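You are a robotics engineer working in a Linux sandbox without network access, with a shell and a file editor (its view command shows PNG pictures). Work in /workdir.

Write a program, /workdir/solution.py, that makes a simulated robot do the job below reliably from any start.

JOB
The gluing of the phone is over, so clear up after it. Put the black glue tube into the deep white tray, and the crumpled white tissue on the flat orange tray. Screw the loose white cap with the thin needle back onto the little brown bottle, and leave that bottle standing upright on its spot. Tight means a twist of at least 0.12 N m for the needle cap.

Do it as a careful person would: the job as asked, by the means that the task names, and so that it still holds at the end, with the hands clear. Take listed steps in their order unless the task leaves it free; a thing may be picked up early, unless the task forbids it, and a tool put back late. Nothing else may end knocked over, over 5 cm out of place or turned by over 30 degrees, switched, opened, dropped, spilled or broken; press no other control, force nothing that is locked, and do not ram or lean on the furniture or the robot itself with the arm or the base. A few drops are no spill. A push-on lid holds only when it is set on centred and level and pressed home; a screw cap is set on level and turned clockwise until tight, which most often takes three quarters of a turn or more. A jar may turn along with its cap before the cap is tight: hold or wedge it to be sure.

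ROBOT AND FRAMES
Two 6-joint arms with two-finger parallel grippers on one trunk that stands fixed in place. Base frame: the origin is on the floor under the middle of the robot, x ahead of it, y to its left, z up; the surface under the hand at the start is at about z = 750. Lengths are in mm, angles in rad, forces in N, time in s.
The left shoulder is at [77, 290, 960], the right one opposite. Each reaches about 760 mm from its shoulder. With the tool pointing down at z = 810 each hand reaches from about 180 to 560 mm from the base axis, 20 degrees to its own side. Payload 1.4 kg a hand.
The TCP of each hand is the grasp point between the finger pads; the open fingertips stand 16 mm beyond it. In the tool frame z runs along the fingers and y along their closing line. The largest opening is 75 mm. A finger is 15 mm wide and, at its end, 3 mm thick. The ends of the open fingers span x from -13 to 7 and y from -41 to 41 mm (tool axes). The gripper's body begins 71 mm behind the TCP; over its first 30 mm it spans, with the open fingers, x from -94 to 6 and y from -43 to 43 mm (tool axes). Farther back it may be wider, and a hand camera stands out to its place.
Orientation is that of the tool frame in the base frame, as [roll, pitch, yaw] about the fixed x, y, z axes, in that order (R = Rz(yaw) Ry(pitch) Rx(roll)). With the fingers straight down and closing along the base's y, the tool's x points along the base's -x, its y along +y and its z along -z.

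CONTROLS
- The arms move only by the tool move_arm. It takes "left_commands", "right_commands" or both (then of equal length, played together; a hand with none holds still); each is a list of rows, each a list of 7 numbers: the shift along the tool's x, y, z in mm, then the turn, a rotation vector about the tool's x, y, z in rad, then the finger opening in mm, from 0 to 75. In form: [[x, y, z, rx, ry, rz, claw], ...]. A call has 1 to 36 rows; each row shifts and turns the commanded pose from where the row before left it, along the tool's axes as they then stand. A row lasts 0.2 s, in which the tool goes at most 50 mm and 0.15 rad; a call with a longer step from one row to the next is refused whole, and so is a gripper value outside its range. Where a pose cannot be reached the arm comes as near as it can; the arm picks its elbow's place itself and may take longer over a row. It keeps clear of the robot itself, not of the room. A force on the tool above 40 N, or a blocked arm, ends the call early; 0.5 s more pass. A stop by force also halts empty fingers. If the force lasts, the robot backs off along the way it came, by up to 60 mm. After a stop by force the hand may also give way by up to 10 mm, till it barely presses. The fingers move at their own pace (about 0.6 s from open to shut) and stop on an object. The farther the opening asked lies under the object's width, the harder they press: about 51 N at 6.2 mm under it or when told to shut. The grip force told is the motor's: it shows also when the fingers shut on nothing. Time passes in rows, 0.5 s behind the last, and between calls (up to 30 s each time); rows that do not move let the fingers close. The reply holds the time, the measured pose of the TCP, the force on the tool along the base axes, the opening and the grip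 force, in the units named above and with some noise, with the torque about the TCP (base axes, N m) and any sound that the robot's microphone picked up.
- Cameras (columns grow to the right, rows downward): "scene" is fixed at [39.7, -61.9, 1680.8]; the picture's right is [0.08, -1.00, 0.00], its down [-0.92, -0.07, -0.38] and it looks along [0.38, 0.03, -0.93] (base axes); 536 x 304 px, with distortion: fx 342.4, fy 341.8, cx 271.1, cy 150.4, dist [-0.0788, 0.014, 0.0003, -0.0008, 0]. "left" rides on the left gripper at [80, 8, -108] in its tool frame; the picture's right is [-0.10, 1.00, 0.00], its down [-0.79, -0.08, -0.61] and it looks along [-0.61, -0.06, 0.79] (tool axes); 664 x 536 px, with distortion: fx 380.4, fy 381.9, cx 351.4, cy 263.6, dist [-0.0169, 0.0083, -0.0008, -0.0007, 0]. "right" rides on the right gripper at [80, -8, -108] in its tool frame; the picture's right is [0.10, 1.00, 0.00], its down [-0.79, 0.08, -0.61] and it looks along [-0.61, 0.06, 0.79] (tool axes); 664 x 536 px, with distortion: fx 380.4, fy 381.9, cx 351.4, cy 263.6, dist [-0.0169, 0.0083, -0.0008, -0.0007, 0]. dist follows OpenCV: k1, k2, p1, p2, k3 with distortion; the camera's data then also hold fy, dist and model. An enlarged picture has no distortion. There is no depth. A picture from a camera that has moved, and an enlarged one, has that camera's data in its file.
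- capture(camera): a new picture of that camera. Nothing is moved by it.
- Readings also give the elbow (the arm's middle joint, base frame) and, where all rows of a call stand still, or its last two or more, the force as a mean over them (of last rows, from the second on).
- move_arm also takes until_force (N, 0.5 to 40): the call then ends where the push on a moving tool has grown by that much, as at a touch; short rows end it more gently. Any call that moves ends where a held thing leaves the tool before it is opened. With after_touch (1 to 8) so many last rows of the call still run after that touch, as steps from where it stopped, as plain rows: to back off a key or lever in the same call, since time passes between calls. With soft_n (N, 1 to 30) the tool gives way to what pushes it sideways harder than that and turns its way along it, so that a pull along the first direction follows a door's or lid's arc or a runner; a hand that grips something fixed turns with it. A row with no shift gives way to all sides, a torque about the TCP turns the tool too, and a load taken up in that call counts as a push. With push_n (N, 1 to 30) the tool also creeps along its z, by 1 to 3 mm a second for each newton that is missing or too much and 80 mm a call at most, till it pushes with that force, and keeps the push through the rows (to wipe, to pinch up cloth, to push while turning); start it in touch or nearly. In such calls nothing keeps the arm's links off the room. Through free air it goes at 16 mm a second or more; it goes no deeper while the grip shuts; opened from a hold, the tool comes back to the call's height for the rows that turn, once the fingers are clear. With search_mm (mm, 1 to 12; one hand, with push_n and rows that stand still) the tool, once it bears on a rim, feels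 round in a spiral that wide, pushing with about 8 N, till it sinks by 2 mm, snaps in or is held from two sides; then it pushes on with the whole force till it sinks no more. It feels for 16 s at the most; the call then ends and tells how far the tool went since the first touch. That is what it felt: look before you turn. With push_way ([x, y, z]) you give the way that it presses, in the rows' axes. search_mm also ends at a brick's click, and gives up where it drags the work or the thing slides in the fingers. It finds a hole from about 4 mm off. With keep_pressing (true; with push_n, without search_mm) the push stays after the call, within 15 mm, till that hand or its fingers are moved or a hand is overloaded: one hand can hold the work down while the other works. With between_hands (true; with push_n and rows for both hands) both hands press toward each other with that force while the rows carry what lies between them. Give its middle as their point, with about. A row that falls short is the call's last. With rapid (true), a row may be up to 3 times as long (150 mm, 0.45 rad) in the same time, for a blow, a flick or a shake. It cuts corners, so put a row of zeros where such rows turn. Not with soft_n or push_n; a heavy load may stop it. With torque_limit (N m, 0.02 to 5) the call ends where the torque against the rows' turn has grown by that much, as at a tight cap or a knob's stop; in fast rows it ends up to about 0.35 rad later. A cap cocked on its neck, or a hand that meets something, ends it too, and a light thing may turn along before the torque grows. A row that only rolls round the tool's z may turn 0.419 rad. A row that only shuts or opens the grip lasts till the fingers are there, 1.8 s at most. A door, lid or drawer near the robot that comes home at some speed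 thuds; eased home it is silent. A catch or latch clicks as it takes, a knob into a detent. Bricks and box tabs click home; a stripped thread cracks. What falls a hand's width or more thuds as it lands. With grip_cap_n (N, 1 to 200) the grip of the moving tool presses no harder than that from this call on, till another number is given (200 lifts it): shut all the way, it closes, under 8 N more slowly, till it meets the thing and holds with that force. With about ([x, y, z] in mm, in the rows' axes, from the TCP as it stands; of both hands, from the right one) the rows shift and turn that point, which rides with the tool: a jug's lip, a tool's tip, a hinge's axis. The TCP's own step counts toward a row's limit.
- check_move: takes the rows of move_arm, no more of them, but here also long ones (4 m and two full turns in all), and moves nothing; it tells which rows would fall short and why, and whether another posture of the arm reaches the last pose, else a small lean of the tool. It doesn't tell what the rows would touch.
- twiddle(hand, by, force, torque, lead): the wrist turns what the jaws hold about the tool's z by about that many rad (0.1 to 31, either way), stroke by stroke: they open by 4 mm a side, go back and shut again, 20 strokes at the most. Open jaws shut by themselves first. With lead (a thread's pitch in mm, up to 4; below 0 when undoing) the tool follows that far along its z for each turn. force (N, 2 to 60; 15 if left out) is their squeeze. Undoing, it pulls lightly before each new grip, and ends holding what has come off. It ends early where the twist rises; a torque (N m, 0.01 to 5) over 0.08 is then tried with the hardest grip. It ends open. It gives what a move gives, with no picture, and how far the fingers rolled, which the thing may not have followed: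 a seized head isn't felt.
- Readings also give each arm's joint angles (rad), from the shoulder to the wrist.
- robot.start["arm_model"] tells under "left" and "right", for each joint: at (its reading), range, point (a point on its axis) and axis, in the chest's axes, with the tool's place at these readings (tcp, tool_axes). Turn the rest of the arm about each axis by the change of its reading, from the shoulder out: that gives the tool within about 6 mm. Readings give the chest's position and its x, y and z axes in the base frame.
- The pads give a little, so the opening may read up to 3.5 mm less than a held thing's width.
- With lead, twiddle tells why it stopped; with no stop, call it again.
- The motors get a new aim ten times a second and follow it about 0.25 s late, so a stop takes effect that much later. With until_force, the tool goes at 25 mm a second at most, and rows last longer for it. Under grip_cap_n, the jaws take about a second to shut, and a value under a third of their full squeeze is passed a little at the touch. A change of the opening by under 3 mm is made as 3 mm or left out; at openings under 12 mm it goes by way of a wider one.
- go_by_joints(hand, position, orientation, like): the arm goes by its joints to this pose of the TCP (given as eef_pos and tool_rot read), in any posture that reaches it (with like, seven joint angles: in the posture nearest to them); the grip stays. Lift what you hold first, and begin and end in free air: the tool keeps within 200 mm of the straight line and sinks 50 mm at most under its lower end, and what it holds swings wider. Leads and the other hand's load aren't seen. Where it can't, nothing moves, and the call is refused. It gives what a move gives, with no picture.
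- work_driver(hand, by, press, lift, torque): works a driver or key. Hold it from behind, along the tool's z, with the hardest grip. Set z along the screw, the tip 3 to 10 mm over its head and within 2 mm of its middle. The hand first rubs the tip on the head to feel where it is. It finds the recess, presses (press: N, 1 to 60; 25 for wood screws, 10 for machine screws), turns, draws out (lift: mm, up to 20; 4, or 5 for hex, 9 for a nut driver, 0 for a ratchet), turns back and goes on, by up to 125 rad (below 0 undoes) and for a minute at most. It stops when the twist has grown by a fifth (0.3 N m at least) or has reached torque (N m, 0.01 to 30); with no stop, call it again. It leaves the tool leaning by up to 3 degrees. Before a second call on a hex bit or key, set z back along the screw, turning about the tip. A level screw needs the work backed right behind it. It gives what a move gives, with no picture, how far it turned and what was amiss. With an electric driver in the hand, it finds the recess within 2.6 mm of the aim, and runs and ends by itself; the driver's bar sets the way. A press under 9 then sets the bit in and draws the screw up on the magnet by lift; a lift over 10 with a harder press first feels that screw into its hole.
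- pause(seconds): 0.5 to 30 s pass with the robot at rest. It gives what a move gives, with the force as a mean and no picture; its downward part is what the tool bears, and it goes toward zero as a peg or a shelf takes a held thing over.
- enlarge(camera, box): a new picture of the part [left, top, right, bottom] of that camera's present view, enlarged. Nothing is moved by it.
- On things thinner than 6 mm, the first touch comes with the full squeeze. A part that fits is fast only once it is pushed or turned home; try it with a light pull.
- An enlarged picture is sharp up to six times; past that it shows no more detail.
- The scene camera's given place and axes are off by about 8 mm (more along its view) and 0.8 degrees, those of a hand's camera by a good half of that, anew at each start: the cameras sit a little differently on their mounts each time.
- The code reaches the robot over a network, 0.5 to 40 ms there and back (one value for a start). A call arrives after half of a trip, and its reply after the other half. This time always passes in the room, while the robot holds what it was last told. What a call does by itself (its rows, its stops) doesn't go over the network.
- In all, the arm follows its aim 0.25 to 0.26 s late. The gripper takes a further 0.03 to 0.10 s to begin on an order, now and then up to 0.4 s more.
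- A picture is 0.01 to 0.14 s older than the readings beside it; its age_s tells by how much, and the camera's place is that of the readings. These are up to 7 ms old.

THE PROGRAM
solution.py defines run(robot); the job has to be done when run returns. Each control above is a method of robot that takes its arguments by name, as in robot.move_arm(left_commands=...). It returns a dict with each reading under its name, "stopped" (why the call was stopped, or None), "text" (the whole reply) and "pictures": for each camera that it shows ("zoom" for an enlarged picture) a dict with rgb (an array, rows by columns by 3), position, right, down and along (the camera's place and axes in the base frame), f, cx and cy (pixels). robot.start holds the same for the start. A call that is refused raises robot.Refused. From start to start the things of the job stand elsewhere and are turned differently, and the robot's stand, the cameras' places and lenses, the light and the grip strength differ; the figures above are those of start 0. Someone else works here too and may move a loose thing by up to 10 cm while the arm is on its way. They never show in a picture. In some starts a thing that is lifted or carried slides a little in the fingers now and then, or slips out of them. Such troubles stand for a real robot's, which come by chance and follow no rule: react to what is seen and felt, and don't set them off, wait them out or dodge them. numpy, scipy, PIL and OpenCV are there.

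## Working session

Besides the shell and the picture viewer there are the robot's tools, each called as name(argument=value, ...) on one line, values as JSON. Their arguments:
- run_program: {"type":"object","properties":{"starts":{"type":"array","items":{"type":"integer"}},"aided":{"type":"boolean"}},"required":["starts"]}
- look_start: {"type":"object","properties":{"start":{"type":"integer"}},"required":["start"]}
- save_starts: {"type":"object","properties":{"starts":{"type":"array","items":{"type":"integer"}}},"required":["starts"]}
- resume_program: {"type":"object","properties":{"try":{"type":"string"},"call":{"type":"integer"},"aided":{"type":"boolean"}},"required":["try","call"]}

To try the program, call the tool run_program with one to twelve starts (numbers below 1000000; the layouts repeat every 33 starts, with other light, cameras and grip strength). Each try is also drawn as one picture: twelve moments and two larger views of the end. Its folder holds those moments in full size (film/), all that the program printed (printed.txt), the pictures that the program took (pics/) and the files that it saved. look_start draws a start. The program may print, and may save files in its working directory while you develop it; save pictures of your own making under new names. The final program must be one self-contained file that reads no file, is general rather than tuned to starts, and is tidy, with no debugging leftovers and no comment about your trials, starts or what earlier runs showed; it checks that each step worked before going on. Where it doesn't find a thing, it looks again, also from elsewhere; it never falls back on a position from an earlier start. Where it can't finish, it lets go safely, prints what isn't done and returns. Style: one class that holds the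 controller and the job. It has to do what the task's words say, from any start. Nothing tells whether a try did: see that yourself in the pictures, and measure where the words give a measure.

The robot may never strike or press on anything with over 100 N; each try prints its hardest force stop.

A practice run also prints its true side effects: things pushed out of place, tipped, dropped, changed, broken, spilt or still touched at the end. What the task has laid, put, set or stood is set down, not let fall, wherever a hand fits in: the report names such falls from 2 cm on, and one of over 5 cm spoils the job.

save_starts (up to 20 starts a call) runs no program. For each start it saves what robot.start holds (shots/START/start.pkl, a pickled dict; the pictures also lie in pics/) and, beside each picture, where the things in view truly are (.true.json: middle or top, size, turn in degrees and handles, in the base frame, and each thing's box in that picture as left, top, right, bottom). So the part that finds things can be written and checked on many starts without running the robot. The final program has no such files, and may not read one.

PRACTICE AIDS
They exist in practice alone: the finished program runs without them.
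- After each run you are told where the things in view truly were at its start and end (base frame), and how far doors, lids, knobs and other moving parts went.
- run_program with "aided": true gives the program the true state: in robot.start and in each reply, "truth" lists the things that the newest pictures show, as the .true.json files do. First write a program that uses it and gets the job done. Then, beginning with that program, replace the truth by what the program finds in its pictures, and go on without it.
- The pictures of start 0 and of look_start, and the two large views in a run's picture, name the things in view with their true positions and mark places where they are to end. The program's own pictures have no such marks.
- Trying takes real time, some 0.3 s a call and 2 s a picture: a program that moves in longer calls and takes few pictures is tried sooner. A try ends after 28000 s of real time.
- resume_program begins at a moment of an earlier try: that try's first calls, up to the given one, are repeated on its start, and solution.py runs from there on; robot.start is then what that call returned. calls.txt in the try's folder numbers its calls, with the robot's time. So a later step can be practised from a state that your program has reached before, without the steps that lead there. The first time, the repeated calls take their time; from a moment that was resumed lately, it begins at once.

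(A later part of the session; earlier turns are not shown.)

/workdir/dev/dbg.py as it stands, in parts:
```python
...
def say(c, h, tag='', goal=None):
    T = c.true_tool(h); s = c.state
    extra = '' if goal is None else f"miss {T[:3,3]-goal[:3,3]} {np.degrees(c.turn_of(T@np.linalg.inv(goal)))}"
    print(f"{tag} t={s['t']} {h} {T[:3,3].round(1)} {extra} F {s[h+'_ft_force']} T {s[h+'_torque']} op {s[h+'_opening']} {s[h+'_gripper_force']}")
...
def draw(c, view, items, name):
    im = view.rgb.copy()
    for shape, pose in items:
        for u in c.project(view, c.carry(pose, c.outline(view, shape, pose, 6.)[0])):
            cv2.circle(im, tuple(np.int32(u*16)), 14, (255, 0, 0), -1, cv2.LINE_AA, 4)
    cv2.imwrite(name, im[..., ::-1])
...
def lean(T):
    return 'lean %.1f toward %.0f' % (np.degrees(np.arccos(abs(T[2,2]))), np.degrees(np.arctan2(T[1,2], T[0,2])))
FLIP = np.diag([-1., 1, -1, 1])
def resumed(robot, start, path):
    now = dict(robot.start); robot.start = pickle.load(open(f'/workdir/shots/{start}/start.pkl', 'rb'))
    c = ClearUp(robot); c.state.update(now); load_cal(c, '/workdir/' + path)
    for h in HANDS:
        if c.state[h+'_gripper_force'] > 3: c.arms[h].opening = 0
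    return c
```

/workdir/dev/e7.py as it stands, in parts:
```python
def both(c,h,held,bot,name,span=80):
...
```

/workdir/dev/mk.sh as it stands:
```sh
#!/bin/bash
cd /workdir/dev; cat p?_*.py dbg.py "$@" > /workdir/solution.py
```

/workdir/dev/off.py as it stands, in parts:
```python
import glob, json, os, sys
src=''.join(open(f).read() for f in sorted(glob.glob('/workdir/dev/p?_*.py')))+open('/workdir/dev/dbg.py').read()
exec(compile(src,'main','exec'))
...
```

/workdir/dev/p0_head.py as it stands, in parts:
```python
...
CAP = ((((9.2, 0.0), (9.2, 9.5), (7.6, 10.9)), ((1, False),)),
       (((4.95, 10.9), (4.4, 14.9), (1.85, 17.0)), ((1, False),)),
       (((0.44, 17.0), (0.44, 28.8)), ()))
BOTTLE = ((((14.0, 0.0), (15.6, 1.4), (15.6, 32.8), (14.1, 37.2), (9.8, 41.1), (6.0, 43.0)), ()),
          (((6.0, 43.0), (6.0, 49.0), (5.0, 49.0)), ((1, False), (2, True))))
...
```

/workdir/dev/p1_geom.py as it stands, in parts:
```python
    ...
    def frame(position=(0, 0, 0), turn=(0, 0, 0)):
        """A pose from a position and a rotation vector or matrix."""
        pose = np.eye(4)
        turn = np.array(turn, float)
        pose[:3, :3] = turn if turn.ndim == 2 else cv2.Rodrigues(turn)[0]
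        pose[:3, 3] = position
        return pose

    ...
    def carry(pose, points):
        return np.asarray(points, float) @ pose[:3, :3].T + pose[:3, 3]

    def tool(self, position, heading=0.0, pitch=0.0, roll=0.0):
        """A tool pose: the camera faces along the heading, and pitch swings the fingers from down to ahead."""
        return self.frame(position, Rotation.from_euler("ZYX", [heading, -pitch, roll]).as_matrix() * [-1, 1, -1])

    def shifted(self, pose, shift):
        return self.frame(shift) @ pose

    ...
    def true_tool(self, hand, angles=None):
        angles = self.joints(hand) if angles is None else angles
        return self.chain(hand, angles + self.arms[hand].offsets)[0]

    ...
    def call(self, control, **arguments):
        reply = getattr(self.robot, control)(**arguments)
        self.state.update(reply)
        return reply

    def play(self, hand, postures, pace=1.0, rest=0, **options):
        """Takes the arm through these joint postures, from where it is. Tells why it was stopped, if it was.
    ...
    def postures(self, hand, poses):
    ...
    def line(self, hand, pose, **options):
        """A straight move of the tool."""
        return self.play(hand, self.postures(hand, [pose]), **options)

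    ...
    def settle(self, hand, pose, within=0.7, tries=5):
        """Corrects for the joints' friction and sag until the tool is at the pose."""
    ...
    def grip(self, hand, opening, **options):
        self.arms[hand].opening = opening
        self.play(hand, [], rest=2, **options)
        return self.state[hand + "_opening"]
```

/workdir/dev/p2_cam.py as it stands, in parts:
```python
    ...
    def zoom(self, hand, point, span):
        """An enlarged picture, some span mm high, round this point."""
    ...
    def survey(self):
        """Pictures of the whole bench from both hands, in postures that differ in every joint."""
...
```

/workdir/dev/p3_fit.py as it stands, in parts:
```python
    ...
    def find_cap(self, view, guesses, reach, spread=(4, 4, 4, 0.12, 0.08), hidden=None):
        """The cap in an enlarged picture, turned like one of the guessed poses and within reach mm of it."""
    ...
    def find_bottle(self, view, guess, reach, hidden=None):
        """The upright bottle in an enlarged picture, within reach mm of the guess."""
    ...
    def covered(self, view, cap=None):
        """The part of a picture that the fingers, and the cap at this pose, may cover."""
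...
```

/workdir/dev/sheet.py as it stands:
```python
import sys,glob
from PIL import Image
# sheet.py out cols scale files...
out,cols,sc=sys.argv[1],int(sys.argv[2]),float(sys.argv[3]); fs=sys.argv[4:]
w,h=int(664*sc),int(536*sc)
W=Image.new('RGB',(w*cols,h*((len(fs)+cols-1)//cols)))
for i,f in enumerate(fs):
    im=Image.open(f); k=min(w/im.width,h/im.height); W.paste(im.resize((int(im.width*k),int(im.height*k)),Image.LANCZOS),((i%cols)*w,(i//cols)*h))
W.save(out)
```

resume_program(try="011_start0", call=98, aided=true)

```text
start 0: the program ran to its end; ended at 139 s after 41 calls; force stops 0; side effects: needle bottle/cap is still touched; picture: runs/012_start0/film.png
truly, at the start (base frame, mm): black glue tube middle [321.0, 116.0, 760.0], turned -154.0 degrees; white tray top [521.0, 33.0, 753.0], turned 90.0 degrees; crumpled tissue middle [262.0, 240.0, 758.0]; silicone parts tray middle [238.0, -104.0, 755.0], turned 30.0 degrees; needle bottle middle [347.0, -251.0, 774.0], turned 59.0 degrees; cap of the black glue tube middle [270.0, 146.0, 766.0], turned -154.0 degrees; lid middle [538.0, -173.0, 860.0], turned -90.0 degrees; power supply plug middle [455.0, 225.0, 783.0], turned 90.0 degrees; alcohol pad tin middle [455.0, -255.0, 757.0], turned 90.0 degrees; needle cap middle [345.0, -63.0, 763.0], turned 93.0 degrees; lid middle [340.0, 320.0, 782.0], turned 90.0 degrees; alcohol bottle middle [538.0, -173.0, 806.0], turned -90.0 degrees; lid middle [552.0, -114.0, 831.0], turned -90.0 degrees; cleaning sponge middle [450.0, -350.0, 761.0]; solder paste jar middle [340.0, 320.0, 767.0], turned 90.0 degrees; big plastic cup middle [550.0, -239.0, 785.0], turned 90.0 degrees
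truly, at the end (base frame, mm): black glue tube middle [321.0, 116.0, 760.0], turned -154.0 degrees; white tray top [521.0, 33.0, 753.0], turned 90.0 degrees; crumpled tissue middle [262.0, 240.0, 758.0]; silicone parts tray middle [238.0, -50.0, 755.0], turned 29.0 degrees; needle bottle middle [349.0, -251.0, 774.0], turned 59.0 degrees; needle cap middle [358.0, -270.0, 801.0], turned 148.0 degrees; alcohol pad tin middle [455.0, -255.0, 757.0], turned 90.0 degrees; big plastic cup middle [550.0, -239.0, 785.0], turned 90.0 degrees; lid middle [340.0, 320.0, 782.0], turned 90.0 degrees; alcohol bottle middle [538.0, -173.0, 806.0], turned -90.0 degrees; small plastic cup middle [548.0, -300.0, 770.0], turned 90.0 degrees; lid middle [538.0, -173.0, 860.0], turned -90.0 degrees; lid middle [340.0, 380.0, 782.0], turned 90.0 degrees; solder paste jar middle [340.0, 320.0, 767.0], turned 90.0 degrees; spare battery middle [535.0, -370.0, 752.0], turned 94.0 degrees; solder mask jar middle [340.0, 380.0, 767.0], turned 90.0 degrees
3.0, 0.5, -0.8] T [-0.04, -0.03, -0.05] op 17.5 18.7
g3b held [ 0.56  0.42 20.2 ] [-0.13 -0.   -0.99] 0.71 bottle [ 334.81 -252.73  738.44] lean 1.3 toward -21 0.92 rel [ 0.45  1.44 51.61] lean 1.2 toward 166
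None
gap t=131.3 right [ 335.  -254.7  807.1] miss [-0.53  0.   -0.49] [-0.05  0.01  0.29] F [0.9, 0.7, 3.2] T [0.01, 0.03, 0.01] op 17.5 19.0
d0 held [ 0.47  0.41 20.3 ] [-0.13 -0.   -0.99] 0.74 bottle [ 334.67 -252.92  738.46] lean 1.6 toward -24 0.9 rel [-1.62  0.8  48.37] lean 1.6 toward 159
None
gap t=132.8 right [ 335.8 -255.4  806.7] miss [ 0.25 -0.77  1.2 ] [-0.03 -0.16  0.04] F [0.8, 1.3, 3.3] T [0.02, 0.02, 0.05] op 17.5 19.1
d2 held [ 0.52  0.43 20.25] [-0.13 -0.   -0.99] 0.75 bottle [ 334.94 -253.56  738.23] lean 2.1 toward -18 0.93 rel [-1.52  0.64 48.34] lean 2.2 toward 163
None
gap t=134.6 right [ 336.6 -253.9  806.4] miss [1.05 0.77 2.88] [-0.01 -0.39 -0.16] F [-1.9, -1.1, 6.6] T [0.05, -0.03, 0.06] op 17.5 18.3
d4 held [ 0.46  0.45 20.3 ] [-0.13 -0.   -0.99] 0.73 bottle [ 335.01 -251.98  738.12] lean 2.8 toward -15 0.89 rel [-1.31  0.72 48.1 ] lean 3.1 toward 167
None
gap t=136.5 right [ 337.5 -254.5  803.7] miss [2.04 0.16 2.12] [-0.05 -0.51 -0.23] F [-1.3, -0.6, 8.2] T [0.05, 0.1, -0.05] op 17.5 18.2
d6 held [ 0.49  0.44 20.2 ] [-0.13 -0.01 -0.99] 0.75 bottle [ 336.89 -252.56  737.81] lean 0.3 toward -45 0.9 rel [-0.08  0.24 45.75] lean 0.5 toward 135
t: 138.8
left_eef_pos: [253.5, 330.5, 971.4]
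left_tool_rot: [-3.141, 0.169, 3.138]
left_ft_force: [-0.2, -0.8, -0.5]
left_mean force: [0.2, -0.42, -0.14]
left_torque: [0.05, -0.02, 0.03]
left_opening: 74.9
left_gripper_force: 0.1
left_joint angles: [-0.145, -0.283, 0.0, 2.084, 1.171, 1.546, -0.147]
left_elbow: [7.1, 292.0, 1214.0]
right_eef_pos: [347.0, -253.1, 813.8]
right_tool_rot: [-3.103, 0.128, -1.431]
right_ft_force: [-2.3, -0.2, 9.1]
right_mean force: [-2.2, -0.29, 8.6]
right_torque: [0.05, 0.11, -0.05]
right_opening: 17.5
right_gripper_force: 17.9
right_joint angles: [0.241, 0.248, 0.0, 2.238, 0.602, 1.449, -1.463]
right_elbow: [142.1, -280.0, 1215.8]
right joints allow a turn about the tool's z of: [3.665, -0.524]
chest position: [0.1, 0.2, 959.9]
chest axes: [[1.0, 0.0, 0.0001], [0.0, 1.0, -0.0001], [-0.0001, 0.0001, 1.0]]
push t=138.8 right [ 337.7 -254.8  803.6]  F [-2.3, -0.2, 9.1] T [0.05, 0.11, -0.05] op 17.5 17.9
pushed held [ 0.46  0.44 20.23] [-0.13 -0.01 -0.99] 0.76 bottle [ 337.05 -252.89  737.71] lean 0.3 toward -29 0.91 rel [-0.08  0.24 45.72] lean 0.4 toward 150
```

```bash
cd /workdir; cat runs/012_start0/printed.txt | head -20; tail -3 runs/012_start0/calls.txt; python dev/sheet.py /tmp/s.png 2 1 runs/012_start0/g10.png runs/012_start0/g3b.png runs/012_start0/d4.png runs/012_start0/pushed.png
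```

```text
g25 held [ 0.47  0.43 20.31] [-0.13 -0.   -0.99] 0.8 bottle [ 335.22 -252.29  738.18] lean 1.1 toward -12 0.93 rel [ 9.6   2.27 72.99] lean 7.2 toward 66
gap t=110.5 right [ 335.  -254.8  831.8] miss [-0.94 -0.45 -0.61] [-0.16  0.11 -0.03] F [4.3, 1.6, 0.9] T [0.02, 0.0, 0.0] op 17.5 18.5
g25 held [ 0.51  0.41 20.25] [-0.13 -0.   -0.99] 0.76 bottle [ 335.45 -252.82  738.27] lean 1.3 toward -17 0.91 rel [-2.76  0.45 73.32] lean 1.2 toward 161
gap t=113.5 right [ 336.3 -255.   831.8] miss [ 0.14 -0.18 -0.57] [ 0.01 -0.21  0.16] F [3.4, 1.8, -0.8] T [0.02, -0.01, 0.04] op 17.5 18.4
g10 held [ 0.46  0.44 20.34] [-0.13 -0.   -0.99] 0.76 bottle [ 335.6  -252.8   738.36] lean 1.3 toward -17 0.9 rel [-1.53  0.33 73.24] lean 1.4 toward 164
gap t=119.3 right [ 335.  -254.3  815.9] miss [-1.29  0.58 -1.72] [ 0.07  0.44 -0.01] F [-2.5, -1.1, 0.8] T [0.01, 0.03, 0.04] op 17.5 17.9
g3 held [ 0.6   0.43 20.15] [-0.13 -0.   -0.99] 0.73 bottle [ 334.84 -251.83  738.24] lean 1.3 toward -19 0.94 rel [-1.92 -0.08 57.56] lean 0.9 toward 154
gap t=123.3 right [ 335.9 -253.6  810.2] miss [ 0.37  0.2  -0.14] [ 0.24 -0.15  0.02] F [2.8, 0.9, -1.3] T [-0.07, -0.01, -0.06] op 17.5 18.6
g3 held [ 0.61  0.41 20.14] [-0.13 -0.   -0.99] 0.72 bottle [ 335.24 -252.32  738.69] lean 1.3 toward -26 0.92 rel [-0.99  1.26 51.4 ] lean 1.4 toward 166
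gap t=129.0 right [ 337.1 -253.7  810.1] miss [ 1.19  0.51 -0.61] [0.15 0.04 0.4 ] F [-3.0, 0.5, -0.8] T [-0.04, -0.03, -0.05] op 17.5 18.7
g3b held [ 0.56  0.42 20.2 ] [-0.13 -0.   -0.99] 0.71 bottle [ 334.81 -252.73  738.44] lean 1.3 toward -21 0.92 rel [ 0.45  1.44 51.61] lean 1.2 toward 166
None
gap t=131.3 right [ 335.  -254.7  807.1] miss [-0.53  0.   -0.49] [-0.05  0.01  0.29] F [0.9, 0.7, 3.2] T [0.01, 0.03, 0.01] op 17.5 19.0
d0 held [ 0.47  0.41 20.3 ] [-0.13 -0.   -0.99] 0.74 bottle [ 334.67 -252.92  738.46] lean 1.6 toward -24 0.9 rel [-1.62  0.8  48.37] lean 1.6 toward 159
None
gap t=132.8 right [ 335.8 -255.4  806.7] miss [ 0.25 -0.77  1.2 ] [-0.03 -0.16  0.04] F [0.8, 1.3, 3.3] T [0.02, 0.02, 0.05] op 17.5 19.1
d2 held [ 0.52  0.43 20.25] [-0.13 -0.   -0.99] 0.75 bottle [ 334.94 -253.56  738.23] lean 2.1 toward -18 0.93 rel [-1.52  0.64 48.34] lean 2.2 toward 163
None
gap t=134.6 right [ 336.6 -253.9  806.4] miss [1.05 0.77 2.88] [-0.01 -0.39 -0.16] F [-1.9, -1.1, 6.6] T [0.05, -0.03, 0.06] op 17.5 18.3
d4 held [ 0.46  0.45 20.3 ] [-0.13 -0.   -0.99] 0.73 bottle [ 335.01 -251.98  738.12] lean 2.8 toward -15 0.89 rel [-1.31  0.72 48.1 ] lean 3.1 toward 167
137 136.5 s enlarge
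138 138.8 s move_arm
139 138.8 s enlarge
```

View /tmp/s.png

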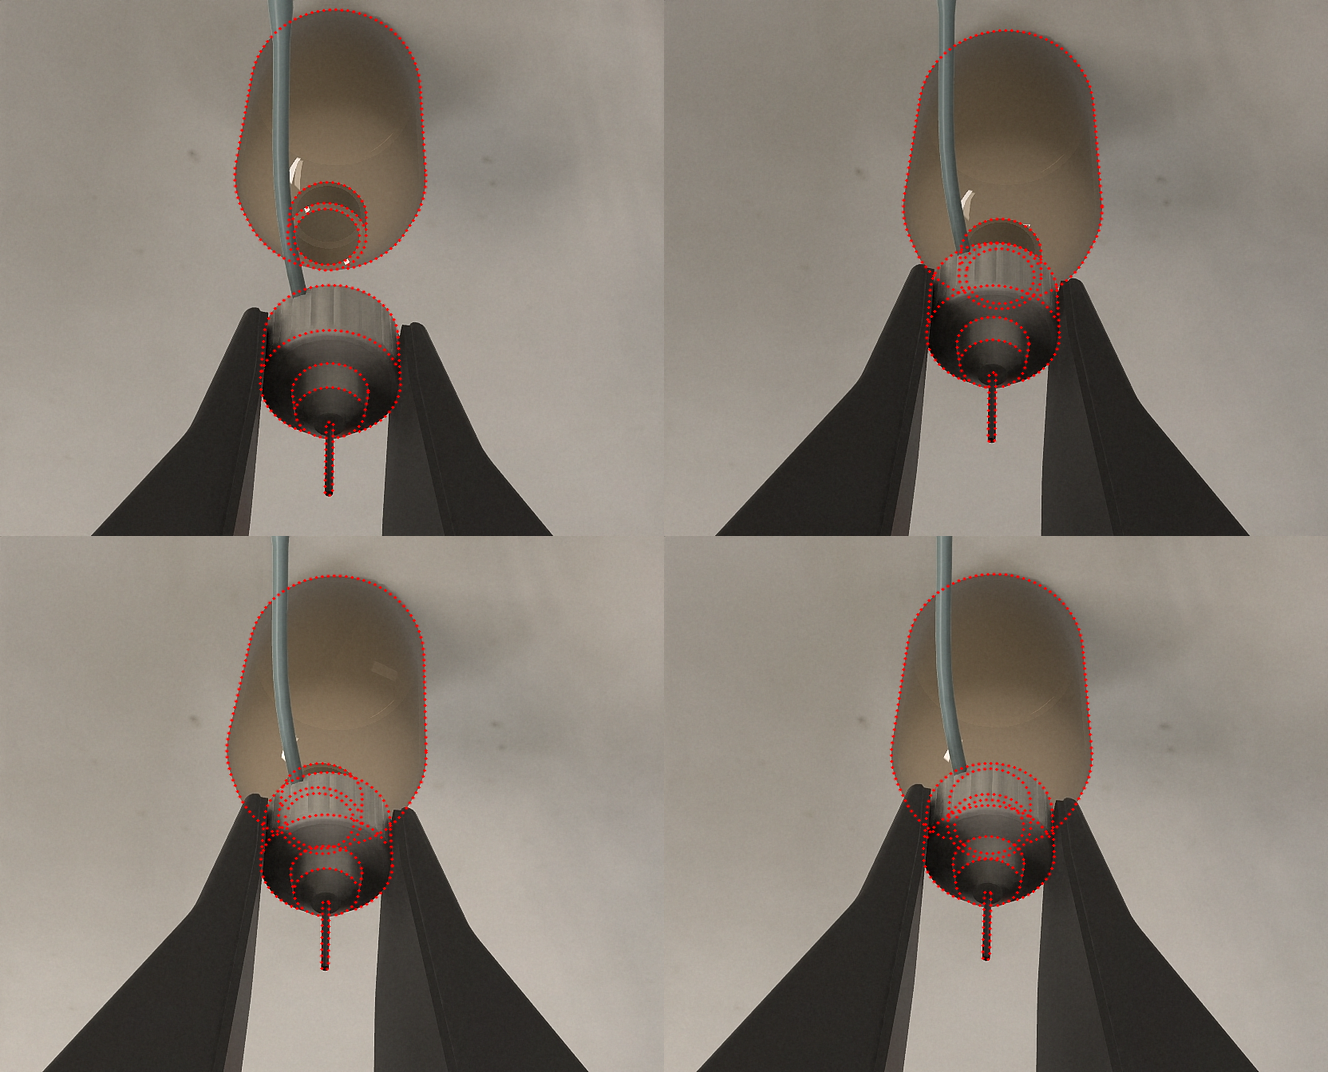

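```bash
cd /workdir; python - <<'EOF'
s=open('dev/e7.py').read()
open('dev/dbg.py','a').write(s[:s.index('def run')])
EOF
cat > dev/e8.py <<'EOF'
def tr(c):
    t=c.state['truth']; t = t['things'] if isinstance(t, dict) else t
    for x in t:
        if 'needle' in x['name']: print('   ',{k:v for k,v in x.items() if k!='box'})
def run(robot):
    h='right'
    c=resumed(robot,0,'runs/009_start0/survey.pkl')
    held=c.frame([0.46,0.44,20.2],[0,np.radians(7.5),0])@FLIP
    bot=c.frame([337,-252.9,737.7])
    for k in range(7):
        ax=-held[:3,2]
        r=c.call('move_arm',right_commands=[[0,0,0,*(ax*.1).tolist(),0]]*5+[[0,0,0,0,0,0,0]]*1,push_n=8,about=held[:3,3].tolist(),torque_limit=0.2); print(r['stopped']); say(c,h,'turn')
        held,bot=both(c,h,held,bot,f't{k}'); tr(c)
    print(r['text'])
EOF
dev/mk.sh e8.py
```

```text
(no output)
```

resume_program(try="012_start0", call=139, aided=true)

```text
start 0: the program ran to its end; ended at 153 s after 14 calls; force stops 0; side effects: needle bottle/cap is still touched; picture: runs/013_start0/film.png
truly, at the start (base frame, mm): black glue tube middle [321.0, 116.0, 760.0], turned -154.0 degrees; white tray top [521.0, 33.0, 753.0], turned 90.0 degrees; crumpled tissue middle [262.0, 240.0, 758.0]; silicone parts tray middle [238.0, -104.0, 755.0], turned 30.0 degrees; needle bottle middle [347.0, -251.0, 774.0], turned 59.0 degrees; cap of the black glue tube middle [270.0, 146.0, 766.0], turned -154.0 degrees; lid middle [538.0, -173.0, 860.0], turned -90.0 degrees; power supply plug middle [455.0, 225.0, 783.0], turned 90.0 degrees; alcohol pad tin middle [455.0, -255.0, 757.0], turned 90.0 degrees; needle cap middle [345.0, -63.0, 763.0], turned 93.0 degrees; lid middle [340.0, 320.0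, 782.0], turned 90.0 degrees; alcohol bottle middle [538.0, -173.0, 806.0], turned -90.0 degrees; lid middle [552.0, -114.0, 831.0], turned -90.0 degrees; cleaning sponge middle [450.0, -350.0, 761.0]; solder paste jar middle [340.0, 320.0, 767.0], turned 90.0 degrees; big plastic cup middle [550.0, -239.0, 785.0], turned 90.0 degrees
truly, at the end (base frame, mm): black glue tube middle [321.0, 116.0, 760.0], turned -154.0 degrees; white tray top [521.0, 33.0, 753.0], turned 90.0 degrees; crumpled tissue middle [262.0, 240.0, 758.0]; silicone parts tray middle [238.0, -50.0, 755.0], turned 29.0 degrees; needle bottle middle [351.0, -250.0, 774.0], turned 49.0 degrees; needle cap middle [349.0, -230.0, 799.0], turned -51.0 degrees; alcohol pad tin middle [455.0, -255.0, 757.0], turned 90.0 degrees; cleaning sponge middle [450.0, -350.0, 761.0]; big plastic cup middle [550.0, -239.0, 785.0], turned 90.0 degrees; alcohol bottle middle [538.0, -173.0, 806.0], turned -90.0 degrees; lid middle [538.0, -173.0, 860.0], turned -90.0 degrees; lid middle [340.0, 320.0, 782.0], turned 90.0 degrees; small plastic cup middle [548.0, -300.0, 770.0], turned 90.0 degrees; lid middle [340.0, 380.0, 782.0], turned 90.0 degrees; solder paste jar middle [340.0, 320.0, 767.0], turned 90.0 degrees; spare battery middle [535.0, -370.0, 752.0], turned 94.0 degrees
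252.0, 799.0], 'size': [53.0, 40.0, 49.0], 'yaw': 35.0, 'tilt': 1, 'foot_top_z': [775.0, 824.0]}
None
turn t=148.9 right [ 337.2 -250.4  802.3]  F [-2.1, -0.6, 9.4] T [0.01, 0.05, 0.06] op 17.5 18.9
t4 held [ 0.81  0.51 20.  ] [-0.16 -0.01 -0.99] 0.77 bottle [ 337.68 -252.41  737.72] lean 1.1 toward 31 0.98 rel [ 0.24 -0.06 44.69] lean 0.6 toward -56
    {'name': 'needle bottle', 'centre': [350.0, -251.0, 774.0], 'size': [31.0, 31.0, 49.0], 'yaw': 51.0, 'tilt': 1, 'foot_top_z': [750.0, 799.0]}
    {'name': 'needle cap', 'centre': [332.0, -242.0, 799.0], 'size': [53.0, 40.0, 49.0], 'yaw': 6.0, 'tilt': 1, 'foot_top_z': [774.0, 824.0]}
None
turn t=150.7 right [ 338.6 -249.3  801.7]  F [-3.3, -0.1, 9.9] T [-0.08, 0.01, 0.05] op 17.5 18.2
t5 held [ 0.94  0.53 20.29] [-0.23 -0.01 -0.97] 0.7 bottle [ 337.92 -251.73  737.32] lean 1.4 toward 22 0.99 rel [ 0.18 -0.11 44.17] lean 4.8 toward -70
    {'name': 'needle bottle', 'centre': [350.0, -251.0, 774.0], 'size': [31.0, 31.0, 49.0], 'yaw': 50.0, 'tilt': 0, 'foot_top_z': [750.0, 799.0]}
    {'name': 'needle cap', 'centre': [339.0, -234.0, 799.0], 'size': [53.0, 40.0, 49.0], 'yaw': -23.0, 'tilt': 0, 'foot_top_z': [774.0, 824.0]}
None
turn t=152.6 right [ 340.8 -248.8  801.5]  F [-1.1, 0.8, 10.2] T [-0.13, -0.06, 0.05] op 17.5 18.9
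t6 held [ 0.73  0.5  20.07] [-0.16 -0.01 -0.99] 0.75 bottle [ 337.33 -251.39  737.5 ] lean 2.9 toward 10 0.95 rel [ 0.03 -0.33 44.19] lean 0.4 toward -76
    {'name': 'needle bottle', 'centre': [351.0, -250.0, 774.0], 'size': [31.0, 31.0, 49.0], 'yaw': 49.0, 'tilt': 2, 'foot_top_z': [749.0, 800.0]}
    {'name': 'needle cap', 'centre': [349.0, -230.0, 799.0], 'size': [53.0, 40.0, 49.0], 'yaw': -51.0, 'tilt': 2, 'foot_top_z': [774.0, 824.0]}
t: 152.6
left_eef_pos: [253.5, 330.5, 971.4]
left_tool_rot: [-3.141, 0.169, 3.138]
left_ft_force: [0.3, 0.2, -1.2]
left_torque: [0.07, 0.01, 0.04]
left_opening: 74.9
left_gripper_force: 0.2
left_joint angles: [-0.145, -0.283, 0.0, 2.084, 1.171, 1.546, -0.147]
left_elbow: [7.1, 292.0, 1214.0]
right_eef_pos: [353.3, -248.5, 811.6]
right_tool_rot: [-3.112, 0.166, 1.368]
right_ft_force: [-1.1, 0.8, 10.2]
right_torque: [-0.13, -0.06, 0.05]
right_opening: 17.5
right_gripper_force: 18.9
right_joint angles: [0.117, 0.321, 0.0, 2.145, 0.756, 1.717, 1.899]
right_elbow: [163.0, -288.0, 1210.9]
right joints allow a turn about the tool's z of: [0.0, -4.189]
chest position: [0.1, 0.2, 959.9]
chest axes: [[1.0, 0.0, 0.0001], [0.0, 1.0, -0.0001], [-0.0001, 0.0001, 1.0]]
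```

```bash
cd /workdir; cat runs/013_start0/printed.txt | head -26; tail -3 runs/013_start0/calls.txt; python dev/sheet.py /tmp/s.png 2 1 runs/013_start0/t1.png runs/013_start0/t3.png runs/013_start0/t5.png runs/013_start0/t6.png
```

```text
None
turn t=141.3 right [ 336.4 -255.5  803.3]  F [-1.9, 0.5, 11.5] T [0.04, 0.18, 0.07] op 17.5 18.8
t0 held [ 0.38  0.49 20.33] [-0.13 -0.01 -0.99] 0.77 bottle [ 337.18 -253.35  737.68] lean 0.5 toward -131 0.92 rel [ 0.08  0.41 45.46] lean 0.4 toward 124
    {'name': 'needle bottle', 'centre': [349.0, -252.0, 774.0], 'size': [31.0, 31.0, 49.0], 'yaw': 56.0, 'tilt': 1, 'foot_top_z': [749.0, 800.0]}
    {'name': 'needle cap', 'centre': [348.0, -272.0, 800.0], 'size': [53.0, 40.0, 49.0], 'yaw': 121.0, 'tilt': 2, 'foot_top_z': [775.0, 826.0]}
None
turn t=143.2 right [ 336.3 -254.4  803. ]  F [0.7, -0.7, 10.8] T [0.05, 0.16, 0.07] op 17.5 18.2
t1 held [ 0.47  0.5  20.3 ] [-0.14 -0.01 -0.99] 0.78 bottle [ 337.33 -253.14  737.63] lean 0.2 toward 21 0.96 rel [ 0.33  0.41 45.18] lean 0.3 toward 70
    {'name': 'needle bottle', 'centre': [350.0, -252.0, 774.0], 'size': [31.0, 31.0, 49.0], 'yaw': 55.0, 'tilt': 1, 'foot_top_z': [750.0, 799.0]}
    {'name': 'needle cap', 'centre': [339.0, -269.0, 800.0], 'size': [53.0, 40.0, 49.0], 'yaw': 92.0, 'tilt': 1, 'foot_top_z': [775.0, 825.0]}
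None
turn t=145.1 right [ 336.4 -253.7  802.7]  F [-2.2, -1.1, 9.0] T [0.04, 0.1, 0.08] op 17.5 18.4
t2 held [ 0.67  0.5  20.09] [-0.15 -0.02 -0.99] 0.83 bottle [ 337.75 -253.5   737.63] lean 0.5 toward 40 0.98 rel [ 0.3   0.16 45.08] lean 0.4 toward 14
    {'name': 'needle bottle', 'centre': [350.0, -252.0, 774.0], 'size': [31.0, 31.0, 49.0], 'yaw': 53.0, 'tilt': 1, 'foot_top_z': [750.0, 799.0]}
    {'name': 'needle cap', 'centre': [332.0, -262.0, 800.0], 'size': [53.0, 40.0, 49.0], 'yaw': 64.0, 'tilt': 1, 'foot_top_z': [775.0, 825.0]}
None
turn t=147.0 right [ 336.7 -251.7  802.4]  F [1.2, -0.8, 10.8] T [0.02, -0.01, 0.15] op 17.5 18.5
t3 held [ 0.61  0.49 20.17] [-0.16 -0.01 -0.99] 0.8 bottle [ 337.76 -252.59  737.63] lean 1.0 toward 33 0.98 rel [ 0.49 -0.03 44.74] lean 0.3 toward -41
    {'name': 'needle bottle', 'centre': [350.0, -251.0, 774.0], 'size': [31.0, 31.0, 49.0], 'yaw': 52.0, 'tilt': 1, 'foot_top_z': [750.0, 799.0]}
    {'name': 'needle cap', 'centre': [329.0, -252.0, 799.0], 'size': [53.0, 40.0, 49.0], 'yaw': 35.0, 'tilt': 1, 'foot_top_z': [775.0, 824.0]}
None
turn t=148.9 right [ 337.2 -250.4  802.3]  F [-2.1, -0.6, 9.4] T [0.01, 0.05, 0.06] op 17.5 18.9
t4 held [ 0.81  0.51 20.  ] [-0.16 -0.01 -0.99] 0.77 bottle [ 337.68 -252.41  737.72] lean 1.1 toward 31 0.98 rel [ 0.24 -0.06 44.69] lean 0.6 toward -56
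    {'name': 'needle bottle', 'centre': [350.0, -251.0, 774.0], 'size': [31.0, 31.0, 49.0], 'yaw': 51.0, 'tilt': 1, 'foot_top_z': [750.0, 799.0]}
    {'name': 'needle cap', 'centre': [332.0, -242.0, 799.0], 'size': [53.0, 40.0, 49.0], 'yaw': 6.0, 'tilt': 1, 'foot_top_z': [774.0, 824.0]}
None
151 150.7 s enlarge
152 152.6 s move_arm
153 152.6 s enlarge
```

View /workdir/runs/013_start0/film.png

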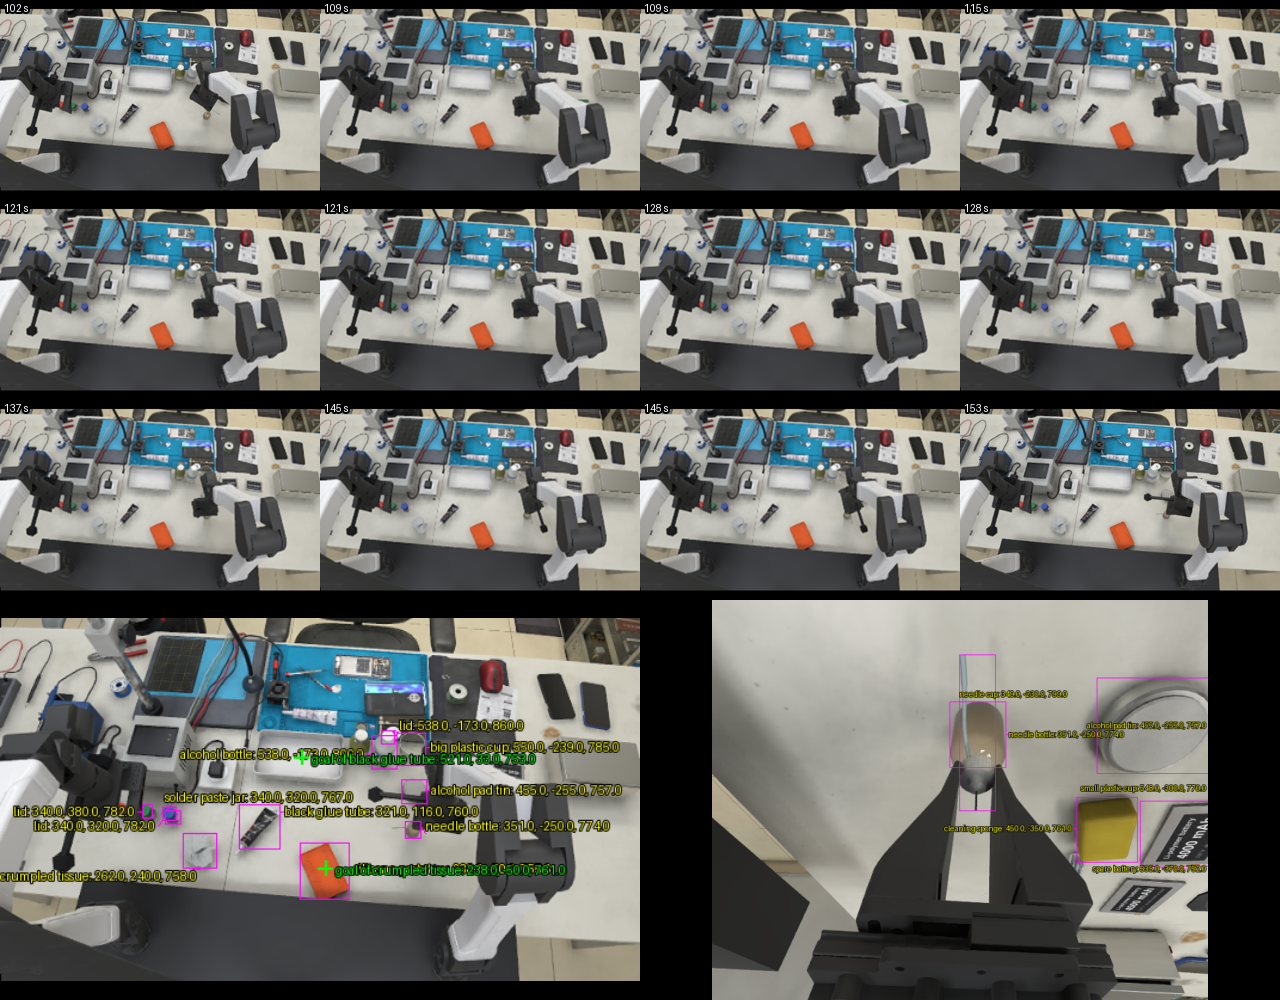

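```bash
cd /workdir; cat >> dev/dbg.py <<'EOF'
def tr(c,names=('needle',)):
    t=c.state['truth']; t = t['things'] if isinstance(t, dict) else t
    print('   ',[(x['name'],x['centre'],x['yaw'],x.get('tilt')) for x in t if any(n in x['name'] for n in names)])
def capped(c,h,bot,name):
    v=c.zoom(h,c.carry(bot,[0,0,40]),80)
    cap=bot@c.frame([0,0,44])
    b,bs,bsc=c.find_bottle(v,bot[:3,3],8,c.covered(v,cap))
    p,share,score=c.find_cap(v,[b@c.frame([0,0,44],[0,0,a]) for a in np.arange(24)*np.pi/12],3,[2,2,3,.03,.03])
    r=np.linalg.inv(b)@p; q=np.linalg.inv(v.tool)@p
    print(name,'cap in tool',q[:3,3],q[:3,2],round(share,2),'bottle',b[:3,3],lean(b),round(bs,2),'rel',r[:3,3],lean(r),'strap',np.degrees(np.arctan2(-p[1,0],-p[0,0])).round())
    draw(c,v,[(CAP,p),(BOTTLE,b)],name+'.png')
    return p,b
EOF
cat > dev/e9.py <<'EOF'
def run(robot):
    h='right'
    c=resumed(robot,0,'runs/009_start0/survey.pkl')
    bot=c.frame([337.5,-251.5,737.6])
    c.call('pause',seconds=1); say(c,h,'pause')
    c.grip(h,32); say(c,h,'open')
    c.line(h,c.shifted(c.true_tool(h),[0,0,12]),pace=.3); say(c,h,'up')
    heads=np.radians(np.arange(-80,116,10))
    c.play(h,c.postures(h,[c.tool(bot[:3,3]+[0,0,44+19.5+10],a) for a in heads]),rest=1); say(c,h,'back')
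    for gap in (8,0):
        p,bot=capped(c,h,bot,f'r{gap}')
        goal=c.tool(p[:3,3]+[0,0,19.5+gap],heads[-1])@c.frame([-1,0,0])
        c.line(h,goal,pace=.3,rest=1); c.settle(h,goal); say(c,h,'gap',goal)
    p,bot=capped(c,h,bot,f'r0b'); tr(c)
    c.grip(h,0,grip_cap_n=200); say(c,h,'shut')
    p,bot=capped(c,h,bot,f'r0c'); tr(c)
    a=heads[-1]; mid=p[:3,3]+[0,0,19.5]
    for k in range(8):
        T=c.true_tool(h); mid=c.carry(T,[1,0,0])*[0,0,1]+mid*[1,1,0]
        poses=[c.tool(mid,a-d)@c.frame([-1,0,0]) for d in np.arange(1,5)*.1]; a-=.4
        print(c.play(h,c.postures(h,poses),rest=1,push_n=20,torque_limit=.3)); say(c,h,'turn',poses[-1])
        p,bot=capped(c,h,bot,f't{k}'); tr(c)
EOF
dev/mk.sh e9.py
```

```text
(no output)
```

resume_program(try="013_start0", call=153, aided=true)

```text
start 0: the program ran to its end; ended at 193 s after 38 calls; force stops 0; side effects: needle bottle/cap is still touched; picture: runs/014_start0/film.png
truly, at the start (base frame, mm): black glue tube middle [321.0, 116.0, 760.0], turned -154.0 degrees; white tray top [521.0, 33.0, 753.0], turned 90.0 degrees; crumpled tissue middle [262.0, 240.0, 758.0]; silicone parts tray middle [238.0, -104.0, 755.0], turned 30.0 degrees; needle bottle middle [347.0, -251.0, 774.0], turned 59.0 degrees; cap of the black glue tube middle [270.0, 146.0, 766.0], turned -154.0 degrees; lid middle [538.0, -173.0, 860.0], turned -90.0 degrees; power supply plug middle [455.0, 225.0, 783.0], turned 90.0 degrees; alcohol pad tin middle [455.0, -255.0, 757.0], turned 90.0 degrees; needle cap middle [345.0, -63.0, 763.0], turned 93.0 degrees; lid middle [340.0, 320.0, 782.0], turned 90.0 degrees; alcohol bottle middle [538.0, -173.0, 806.0], turned -90.0 degrees; lid middle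 [552.0, -114.0, 831.0], turned -90.0 degrees; cleaning sponge middle [450.0, -350.0, 761.0]; solder paste jar middle [340.0, 320.0, 767.0], turned 90.0 degrees; big plastic cup middle [550.0, -239.0, 785.0], turned 90.0 degrees
truly, at the end (base frame, mm): black glue tube middle [321.0, 116.0, 760.0], turned -154.0 degrees; white tray top [521.0, 33.0, 753.0], turned 90.0 degrees; crumpled tissue middle [262.0, 240.0, 758.0]; silicone parts tray middle [238.0, -50.0, 755.0], turned 29.0 degrees; needle bottle middle [344.0, -252.0, 774.0], turned 23.0 degrees; needle cap middle [346.0, -273.0, 797.0], turned 129.0 degrees; alcohol pad tin middle [455.0, -255.0, 757.0], turned 90.0 degrees; cleaning sponge middle [450.0, -350.0, 761.0]; lid middle [340.0, 320.0, 782.0], turned 90.0 degrees; big plastic cup middle [550.0, -239.0, 785.0], turned 90.0 degrees; alcohol bottle middle [538.0, -173.0, 806.0], turned -90.0 degrees; lid middle [340.0, 380.0, 782.0], turned 90.0 degrees; small plastic cup middle [548.0, -300.0, 770.0], turned 90.0 degrees; lid middle [538.0, -173.0, 860.0], turned -90.0 degrees; solder paste jar middle [340.0, 320.0, 767.0], turned 90.0 degrees; solder mask jar middle [340.0, 380.0, 767.0], turned 90.0 degrees
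4 -0.83 -0.29] [ 0.14  0.39 -0.42] F [-1.6, 1.2, 22.4] T [0.03, 0.22, 0.07] op 17.2 51.1
t2 cap in tool [ 0.59  0.33 17.97] [ 0.    0.01 -1.  ] 0.74 bottle [ 328.89 -254.05  736.57] lean 0.3 toward -44 1.0 rel [ 0.07  0.09 43.78] lean 0.4 toward 112 strap 30.0
    [('needle bottle', [341.0, -252.0, 774.0], 46.0, 1), ('needle cap', [358.0, -242.0, 799.0], -117.0, 1)]
None
turn t=185.8 right [ 330.1 -254.   798.2] miss [ 0.95 -0.5  -0.07] [ 0.19  0.48 -0.02] F [-1.4, 0.0, 22.6] T [-0.02, 0.13, 0.06] op 17.2 50.6
t3 cap in tool [ 0.63  0.32 17.92] [-0.    0.01 -1.  ] 0.78 bottle [ 328.94 -253.93  736.81] lean 0.3 toward -2 1.0 rel [ 0.08  0.06 43.53] lean 0.3 toward 80 strap -0.0
    [('needle bottle', [341.0, -252.0, 774.0], 45.0, 1), ('needle cap', [361.0, -249.0, 798.0], -139.0, 1)]
None
turn t=187.6 right [ 329.9 -254.4  798.2] miss [ 0.67 -0.49 -0.09] [ 0.87  0.42 -0.31] F [1.9, 0.3, 20.1] T [-0.17, 0.19, 0.06] op 17.2 50.9
t4 cap in tool [ 0.67  0.32 17.86] [ 0.    0.01 -1.  ] 0.73 bottle [ 328.76 -253.58  736.9 ] lean 0.5 toward -43 1.0 rel [ 0.09  0.03 43.41] lean 0.1 toward -65 strap -15.0
    [('needle bottle', [341.0, -253.0, 774.0], 44.0, 1), ('needle cap', [361.0, -258.0, 798.0], -163.0, 1)]
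None
turn t=189.4 right [ 329.4 -253.6  798. ] miss [ 0.35  0.71 -0.12] [ 0.8  -0.11 -0.48] F [1.7, -0.1, 22.5] T [-0.14, 0.28, 0.07] op 17.2 51.0
t5 cap in tool [ 0.62  0.33 17.94] [-0.    0.01 -1.  ] 0.79 bottle [ 328.86 -252.7   737.  ] lean 0.1 toward -33 1.0 rel [ 0.15 -0.03 43.11] lean 0.4 toward -76 strap -45.0
    [('needle bottle', [341.0, -252.0, 774.0], 44.0, 1), ('needle cap', [357.0, -265.0, 798.0], 174.0, 1)]
None
turn t=191.2 right [ 329.8 -254.4  797.7] miss [ 0.9   0.23 -0.32] [ 1.03 -0.16 -0.09] F [-2.4, -0.6, 23.3] T [-0.2, 0.24, 0.08] op 17.2 50.5
t6 cap in tool [ 0.76  0.31 17.72] [ 0.    0.01 -1.  ] 0.8 bottle [ 329.24 -253.18  736.81] lean 0.5 toward -29 1.0 rel [ 0.    0.05 43.21] lean 0.6 toward -120 strap -60.0
    [('needle bottle', [341.0, -252.0, 774.0], 42.0, 1), ('needle cap', [351.0, -270.0, 797.0], 152.0, 1)]
None
turn t=193.3 right [ 331.7 -254.6  797.9] miss [3.15 0.26 0.13] [ 0.76 -0.78 -0.32] F [-0.3, -1.6, 22.5] T [-0.22, 0.41, 0.12] op 17.2 51.2
t7 cap in tool [ 0.83  0.26 17.64] [-0.    0.01 -1.  ] 0.82 bottle [ 331.78 -253.51  736.99] lean 0.2 toward -3 1.0 rel [-0.03  0.06 43.26] lean 0.8 toward -127 strap -90.0
    [('needle bottle', [344.0, -252.0, 774.0], 23.0, 1), ('needle cap', [346.0, -273.0, 797.0], 129.0, 2)]
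```

```bash
cd /workdir; cat runs/014_start0/printed.txt; tail -3 runs/014_start0/calls.txt
```

```text
pause t=154.2 right [ 340.7 -248.5  801.6]  F [-0.2, -0.2, 10.2] T [-0.1, -0.01, 0.08] op 17.5 18.8
open t=155.3 right [ 333.4 -249.3  793.4]  F [-0.9, 0.1, 3.0] T [0.01, 0.02, 0.07] op 31.7 0.1
up t=156.0 right [ 325.5 -250.4  795.8]  F [1.2, 0.6, -3.0] T [0.0, -0.08, 0.02] op 31.7 0.1
back t=165.4 right [ 331.9 -250.9  807. ]  F [2.6, 1.6, -0.4] T [0.0, 0.01, -0.08] op 31.7 0.1
r8 cap in tool [ 0.66  2.76 23.47] [-0.01  0.   -1.  ] 0.83 bottle [ 328.21 -252.37  739.25] lean 1.1 toward 64 0.77 rel [ 0.44 -0.76 44.32] lean 1.0 toward -62 strap 90.0
gap t=171.2 right [ 330.  -250.5  812.9] miss [1.32 0.9  1.82] [ 0.41 -0.47  0.04] F [0.1, 0.8, -1.5] T [-0.06, -0.02, 0.0] op 31.7 0.1
r0 cap in tool [ 2.66  1.83 29.3 ] [-0.   -0.03 -1.  ] 0.88 bottle [ 328.52 -253.15  738.88] lean 1.1 toward -6 1.0 rel [ 0.07 -0.17 44.69] lean 0.3 toward 132 strap 90.0
gap t=177.2 right [ 327.9 -253.2  801.9] miss [-1.23 -0.75 -1.15] [-0.14  0.31 -0.3 ] F [1.6, 0.8, -0.9] T [-0.01, 0.03, 0.04] op 31.7 0.1
r0b cap in tool [ 0.97 -1.2  17.85] [ 0.   -0.01 -1.  ] 0.83 bottle [ 328.3  -253.53  739.4 ] lean 1.1 toward -5 1.0 rel [ 0.04 -0.16 44.67] lean 0.4 toward 128 strap 90.0
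    [('needle bottle', [340.0, -250.0, 774.0], 52.0, 0), ('needle cap', [337.0, -230.0, 799.0], -48.0, 0)]
shut t=178.6 right [ 328.4 -253.1  802. ]  F [1.7, 0.8, 0.4] T [-0.01, 0.01, 0.01] op 17.2 50.9
r0c cap in tool [ 0.65  0.33 17.95] [-0.    0.01 -1.  ] 0.77 bottle [ 328.35 -253.57  739.74] lean 0.3 toward -119 1.0 rel [-0.02 -0.08 44.31] lean 0.3 toward 126 strap 90.0
    [('needle bottle', [340.0, -251.0, 775.0], 52.0, 1), ('needle cap', [336.0, -231.0, 799.0], -48.0, 1)]
None
turn t=180.4 right [ 328.8 -252.8  799.1] miss [ 0.57  0.08 -2.89] [-0.78 -0.1   0.12] F [-4.6, 1.9, 17.8] T [0.14, 0.3, 0.07] op 17.2 51.0
t0 cap in tool [ 0.58  0.32 18.02] [ 0.    0.01 -1.  ] 0.72 bottle [ 328.44 -253.79  736.92] lean 0.3 toward 65 0.99 rel [-0.02  0.01 44.18] lean 0.9 toward 145 strap 75.0
    [('needle bottle', [340.0, -251.0, 774.0], 48.0, 1), ('needle cap', [344.0, -231.0, 799.0], -71.0, 2)]
None
turn t=182.2 right [ 329.6 -253.   798.6] miss [ 0.92 -0.01 -0.53] [-0.65  0.37 -0.07] F [-2.6, 1.2, 21.0] T [0.14, 0.26, 0.05] op 17.2 50.8
t1 cap in tool [ 0.58  0.32 17.98] [ 0.    0.01 -1.  ] 0.73 bottle [ 328.62 -253.78  736.59] lean 0.4 toward 24 1.0 rel [ 0.04  0.1  44.03] lean 0.8 toward 127 strap 45.0
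    [('needle bottle', [341.0, -252.0, 774.0], 47.0, 1), ('needle cap', [353.0, -235.0, 798.0], -94.0, 2)]
None
turn t=184.0 right [ 329.9 -254.   798.3] miss [ 0.94 -0.83 -0.29] [ 0.14  0.39 -0.42] F [-1.6, 1.2, 22.4] T [0.03, 0.22, 0.07] op 17.2 51.1
t2 cap in tool [ 0.59  0.33 17.97] [ 0.    0.01 -1.  ] 0.74 bottle [ 328.89 -254.05  736.57] lean 0.3 toward -44 1.0 rel [ 0.07  0.09 43.78] lean 0.4 toward 112 strap 30.0
    [('needle bottle', [341.0, -252.0, 774.0], 46.0, 1), ('needle cap', [358.0, -242.0, 799.0], -117.0, 1)]
None
turn t=185.8 right [ 330.1 -254.   798.2] miss [ 0.95 -0.5  -0.07] [ 0.19  0.48 -0.02] F [-1.4, 0.0, 22.6] T [-0.02, 0.13, 0.06] op 17.2 50.6
t3 cap in tool [ 0.63  0.32 17.92] [-0.    0.01 -1.  ] 0.78 bottle [ 328.94 -253.93  736.81] lean 0.3 toward -2 1.0 rel [ 0.08  0.06 43.53] lean 0.3 toward 80 strap -0.0
    [('needle bottle', [341.0, -252.0, 774.0], 45.0, 1), ('needle cap', [361.0, -249.0, 798.0], -139.0, 1)]
None
turn t=187.6 right [ 329.9 -254.4  798.2] miss [ 0.67 -0.49 -0.09] [ 0.87  0.42 -0.31] F [1.9, 0.3, 20.1] T [-0.17, 0.19, 0.06] op 17.2 50.9
t4 cap in tool [ 0.67  0.32 17.86] [ 0.    0.01 -1.  ] 0.73 bottle [ 328.76 -253.58  736.9 ] lean 0.5 toward -43 1.0 rel [ 0.09  0.03 43.41] lean 0.1 toward -65 strap -15.0
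    [('needle bottle', [341.0, -253.0, 774.0], 44.0, 1), ('needle cap', [361.0, -258.0, 798.0], -163.0, 1)]
None
turn t=189.4 right [ 329.4 -253.6  798. ] miss [ 0.35  0.71 -0.12] [ 0.8  -0.11 -0.48] F [1.7, -0.1, 22.5] T [-0.14, 0.28, 0.07] op 17.2 51.0
t5 cap in tool [ 0.62  0.33 17.94] [-0.    0.01 -1.  ] 0.79 bottle [ 328.86 -252.7   737.  ] lean 0.1 toward -33 1.0 rel [ 0.15 -0.03 43.11] lean 0.4 toward -76 strap -45.0
    [('needle bottle', [341.0, -252.0, 774.0], 44.0, 1), ('needle cap', [357.0, -265.0, 798.0], 174.0, 1)]
None
turn t=191.2 right [ 329.8 -254.4  797.7] miss [ 0.9   0.23 -0.32] [ 1.03 -0.16 -0.09] F [-2.4, -0.6, 23.3] T [-0.2, 0.24, 0.08] op 17.2 50.5
t6 cap in tool [ 0.76  0.31 17.72] [ 0.    0.01 -1.  ] 0.8 bottle [ 329.24 -253.18  736.81] lean 0.5 toward -29 1.0 rel [ 0.    0.05 43.21] lean 0.6 toward -120 strap -60.0
    [('needle bottle', [341.0, -252.0, 774.0], 42.0, 1), ('needle cap', [351.0, -270.0, 797.0], 152.0, 1)]
None
turn t=193.3 right [ 331.7 -254.6  797.9] miss [3.15 0.26 0.13] [ 0.76 -0.78 -0.32] F [-0.3, -1.6, 22.5] T [-0.22, 0.41, 0.12] op 17.2 51.2
t7 cap in tool [ 0.83  0.26 17.64] [-0.    0.01 -1.  ] 0.82 bottle [ 331.78 -253.51  736.99] lean 0.2 toward -3 1.0 rel [-0.03  0.06 43.26] lean 0.8 toward -127 strap -90.0
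    [('needle bottle', [344.0, -252.0, 774.0], 23.0, 1), ('needle cap', [346.0, -273.0, 797.0], 129.0, 2)]
189 191.2 s enlarge
190 193.3 s move_arm
191 193.4 s enlarge
```

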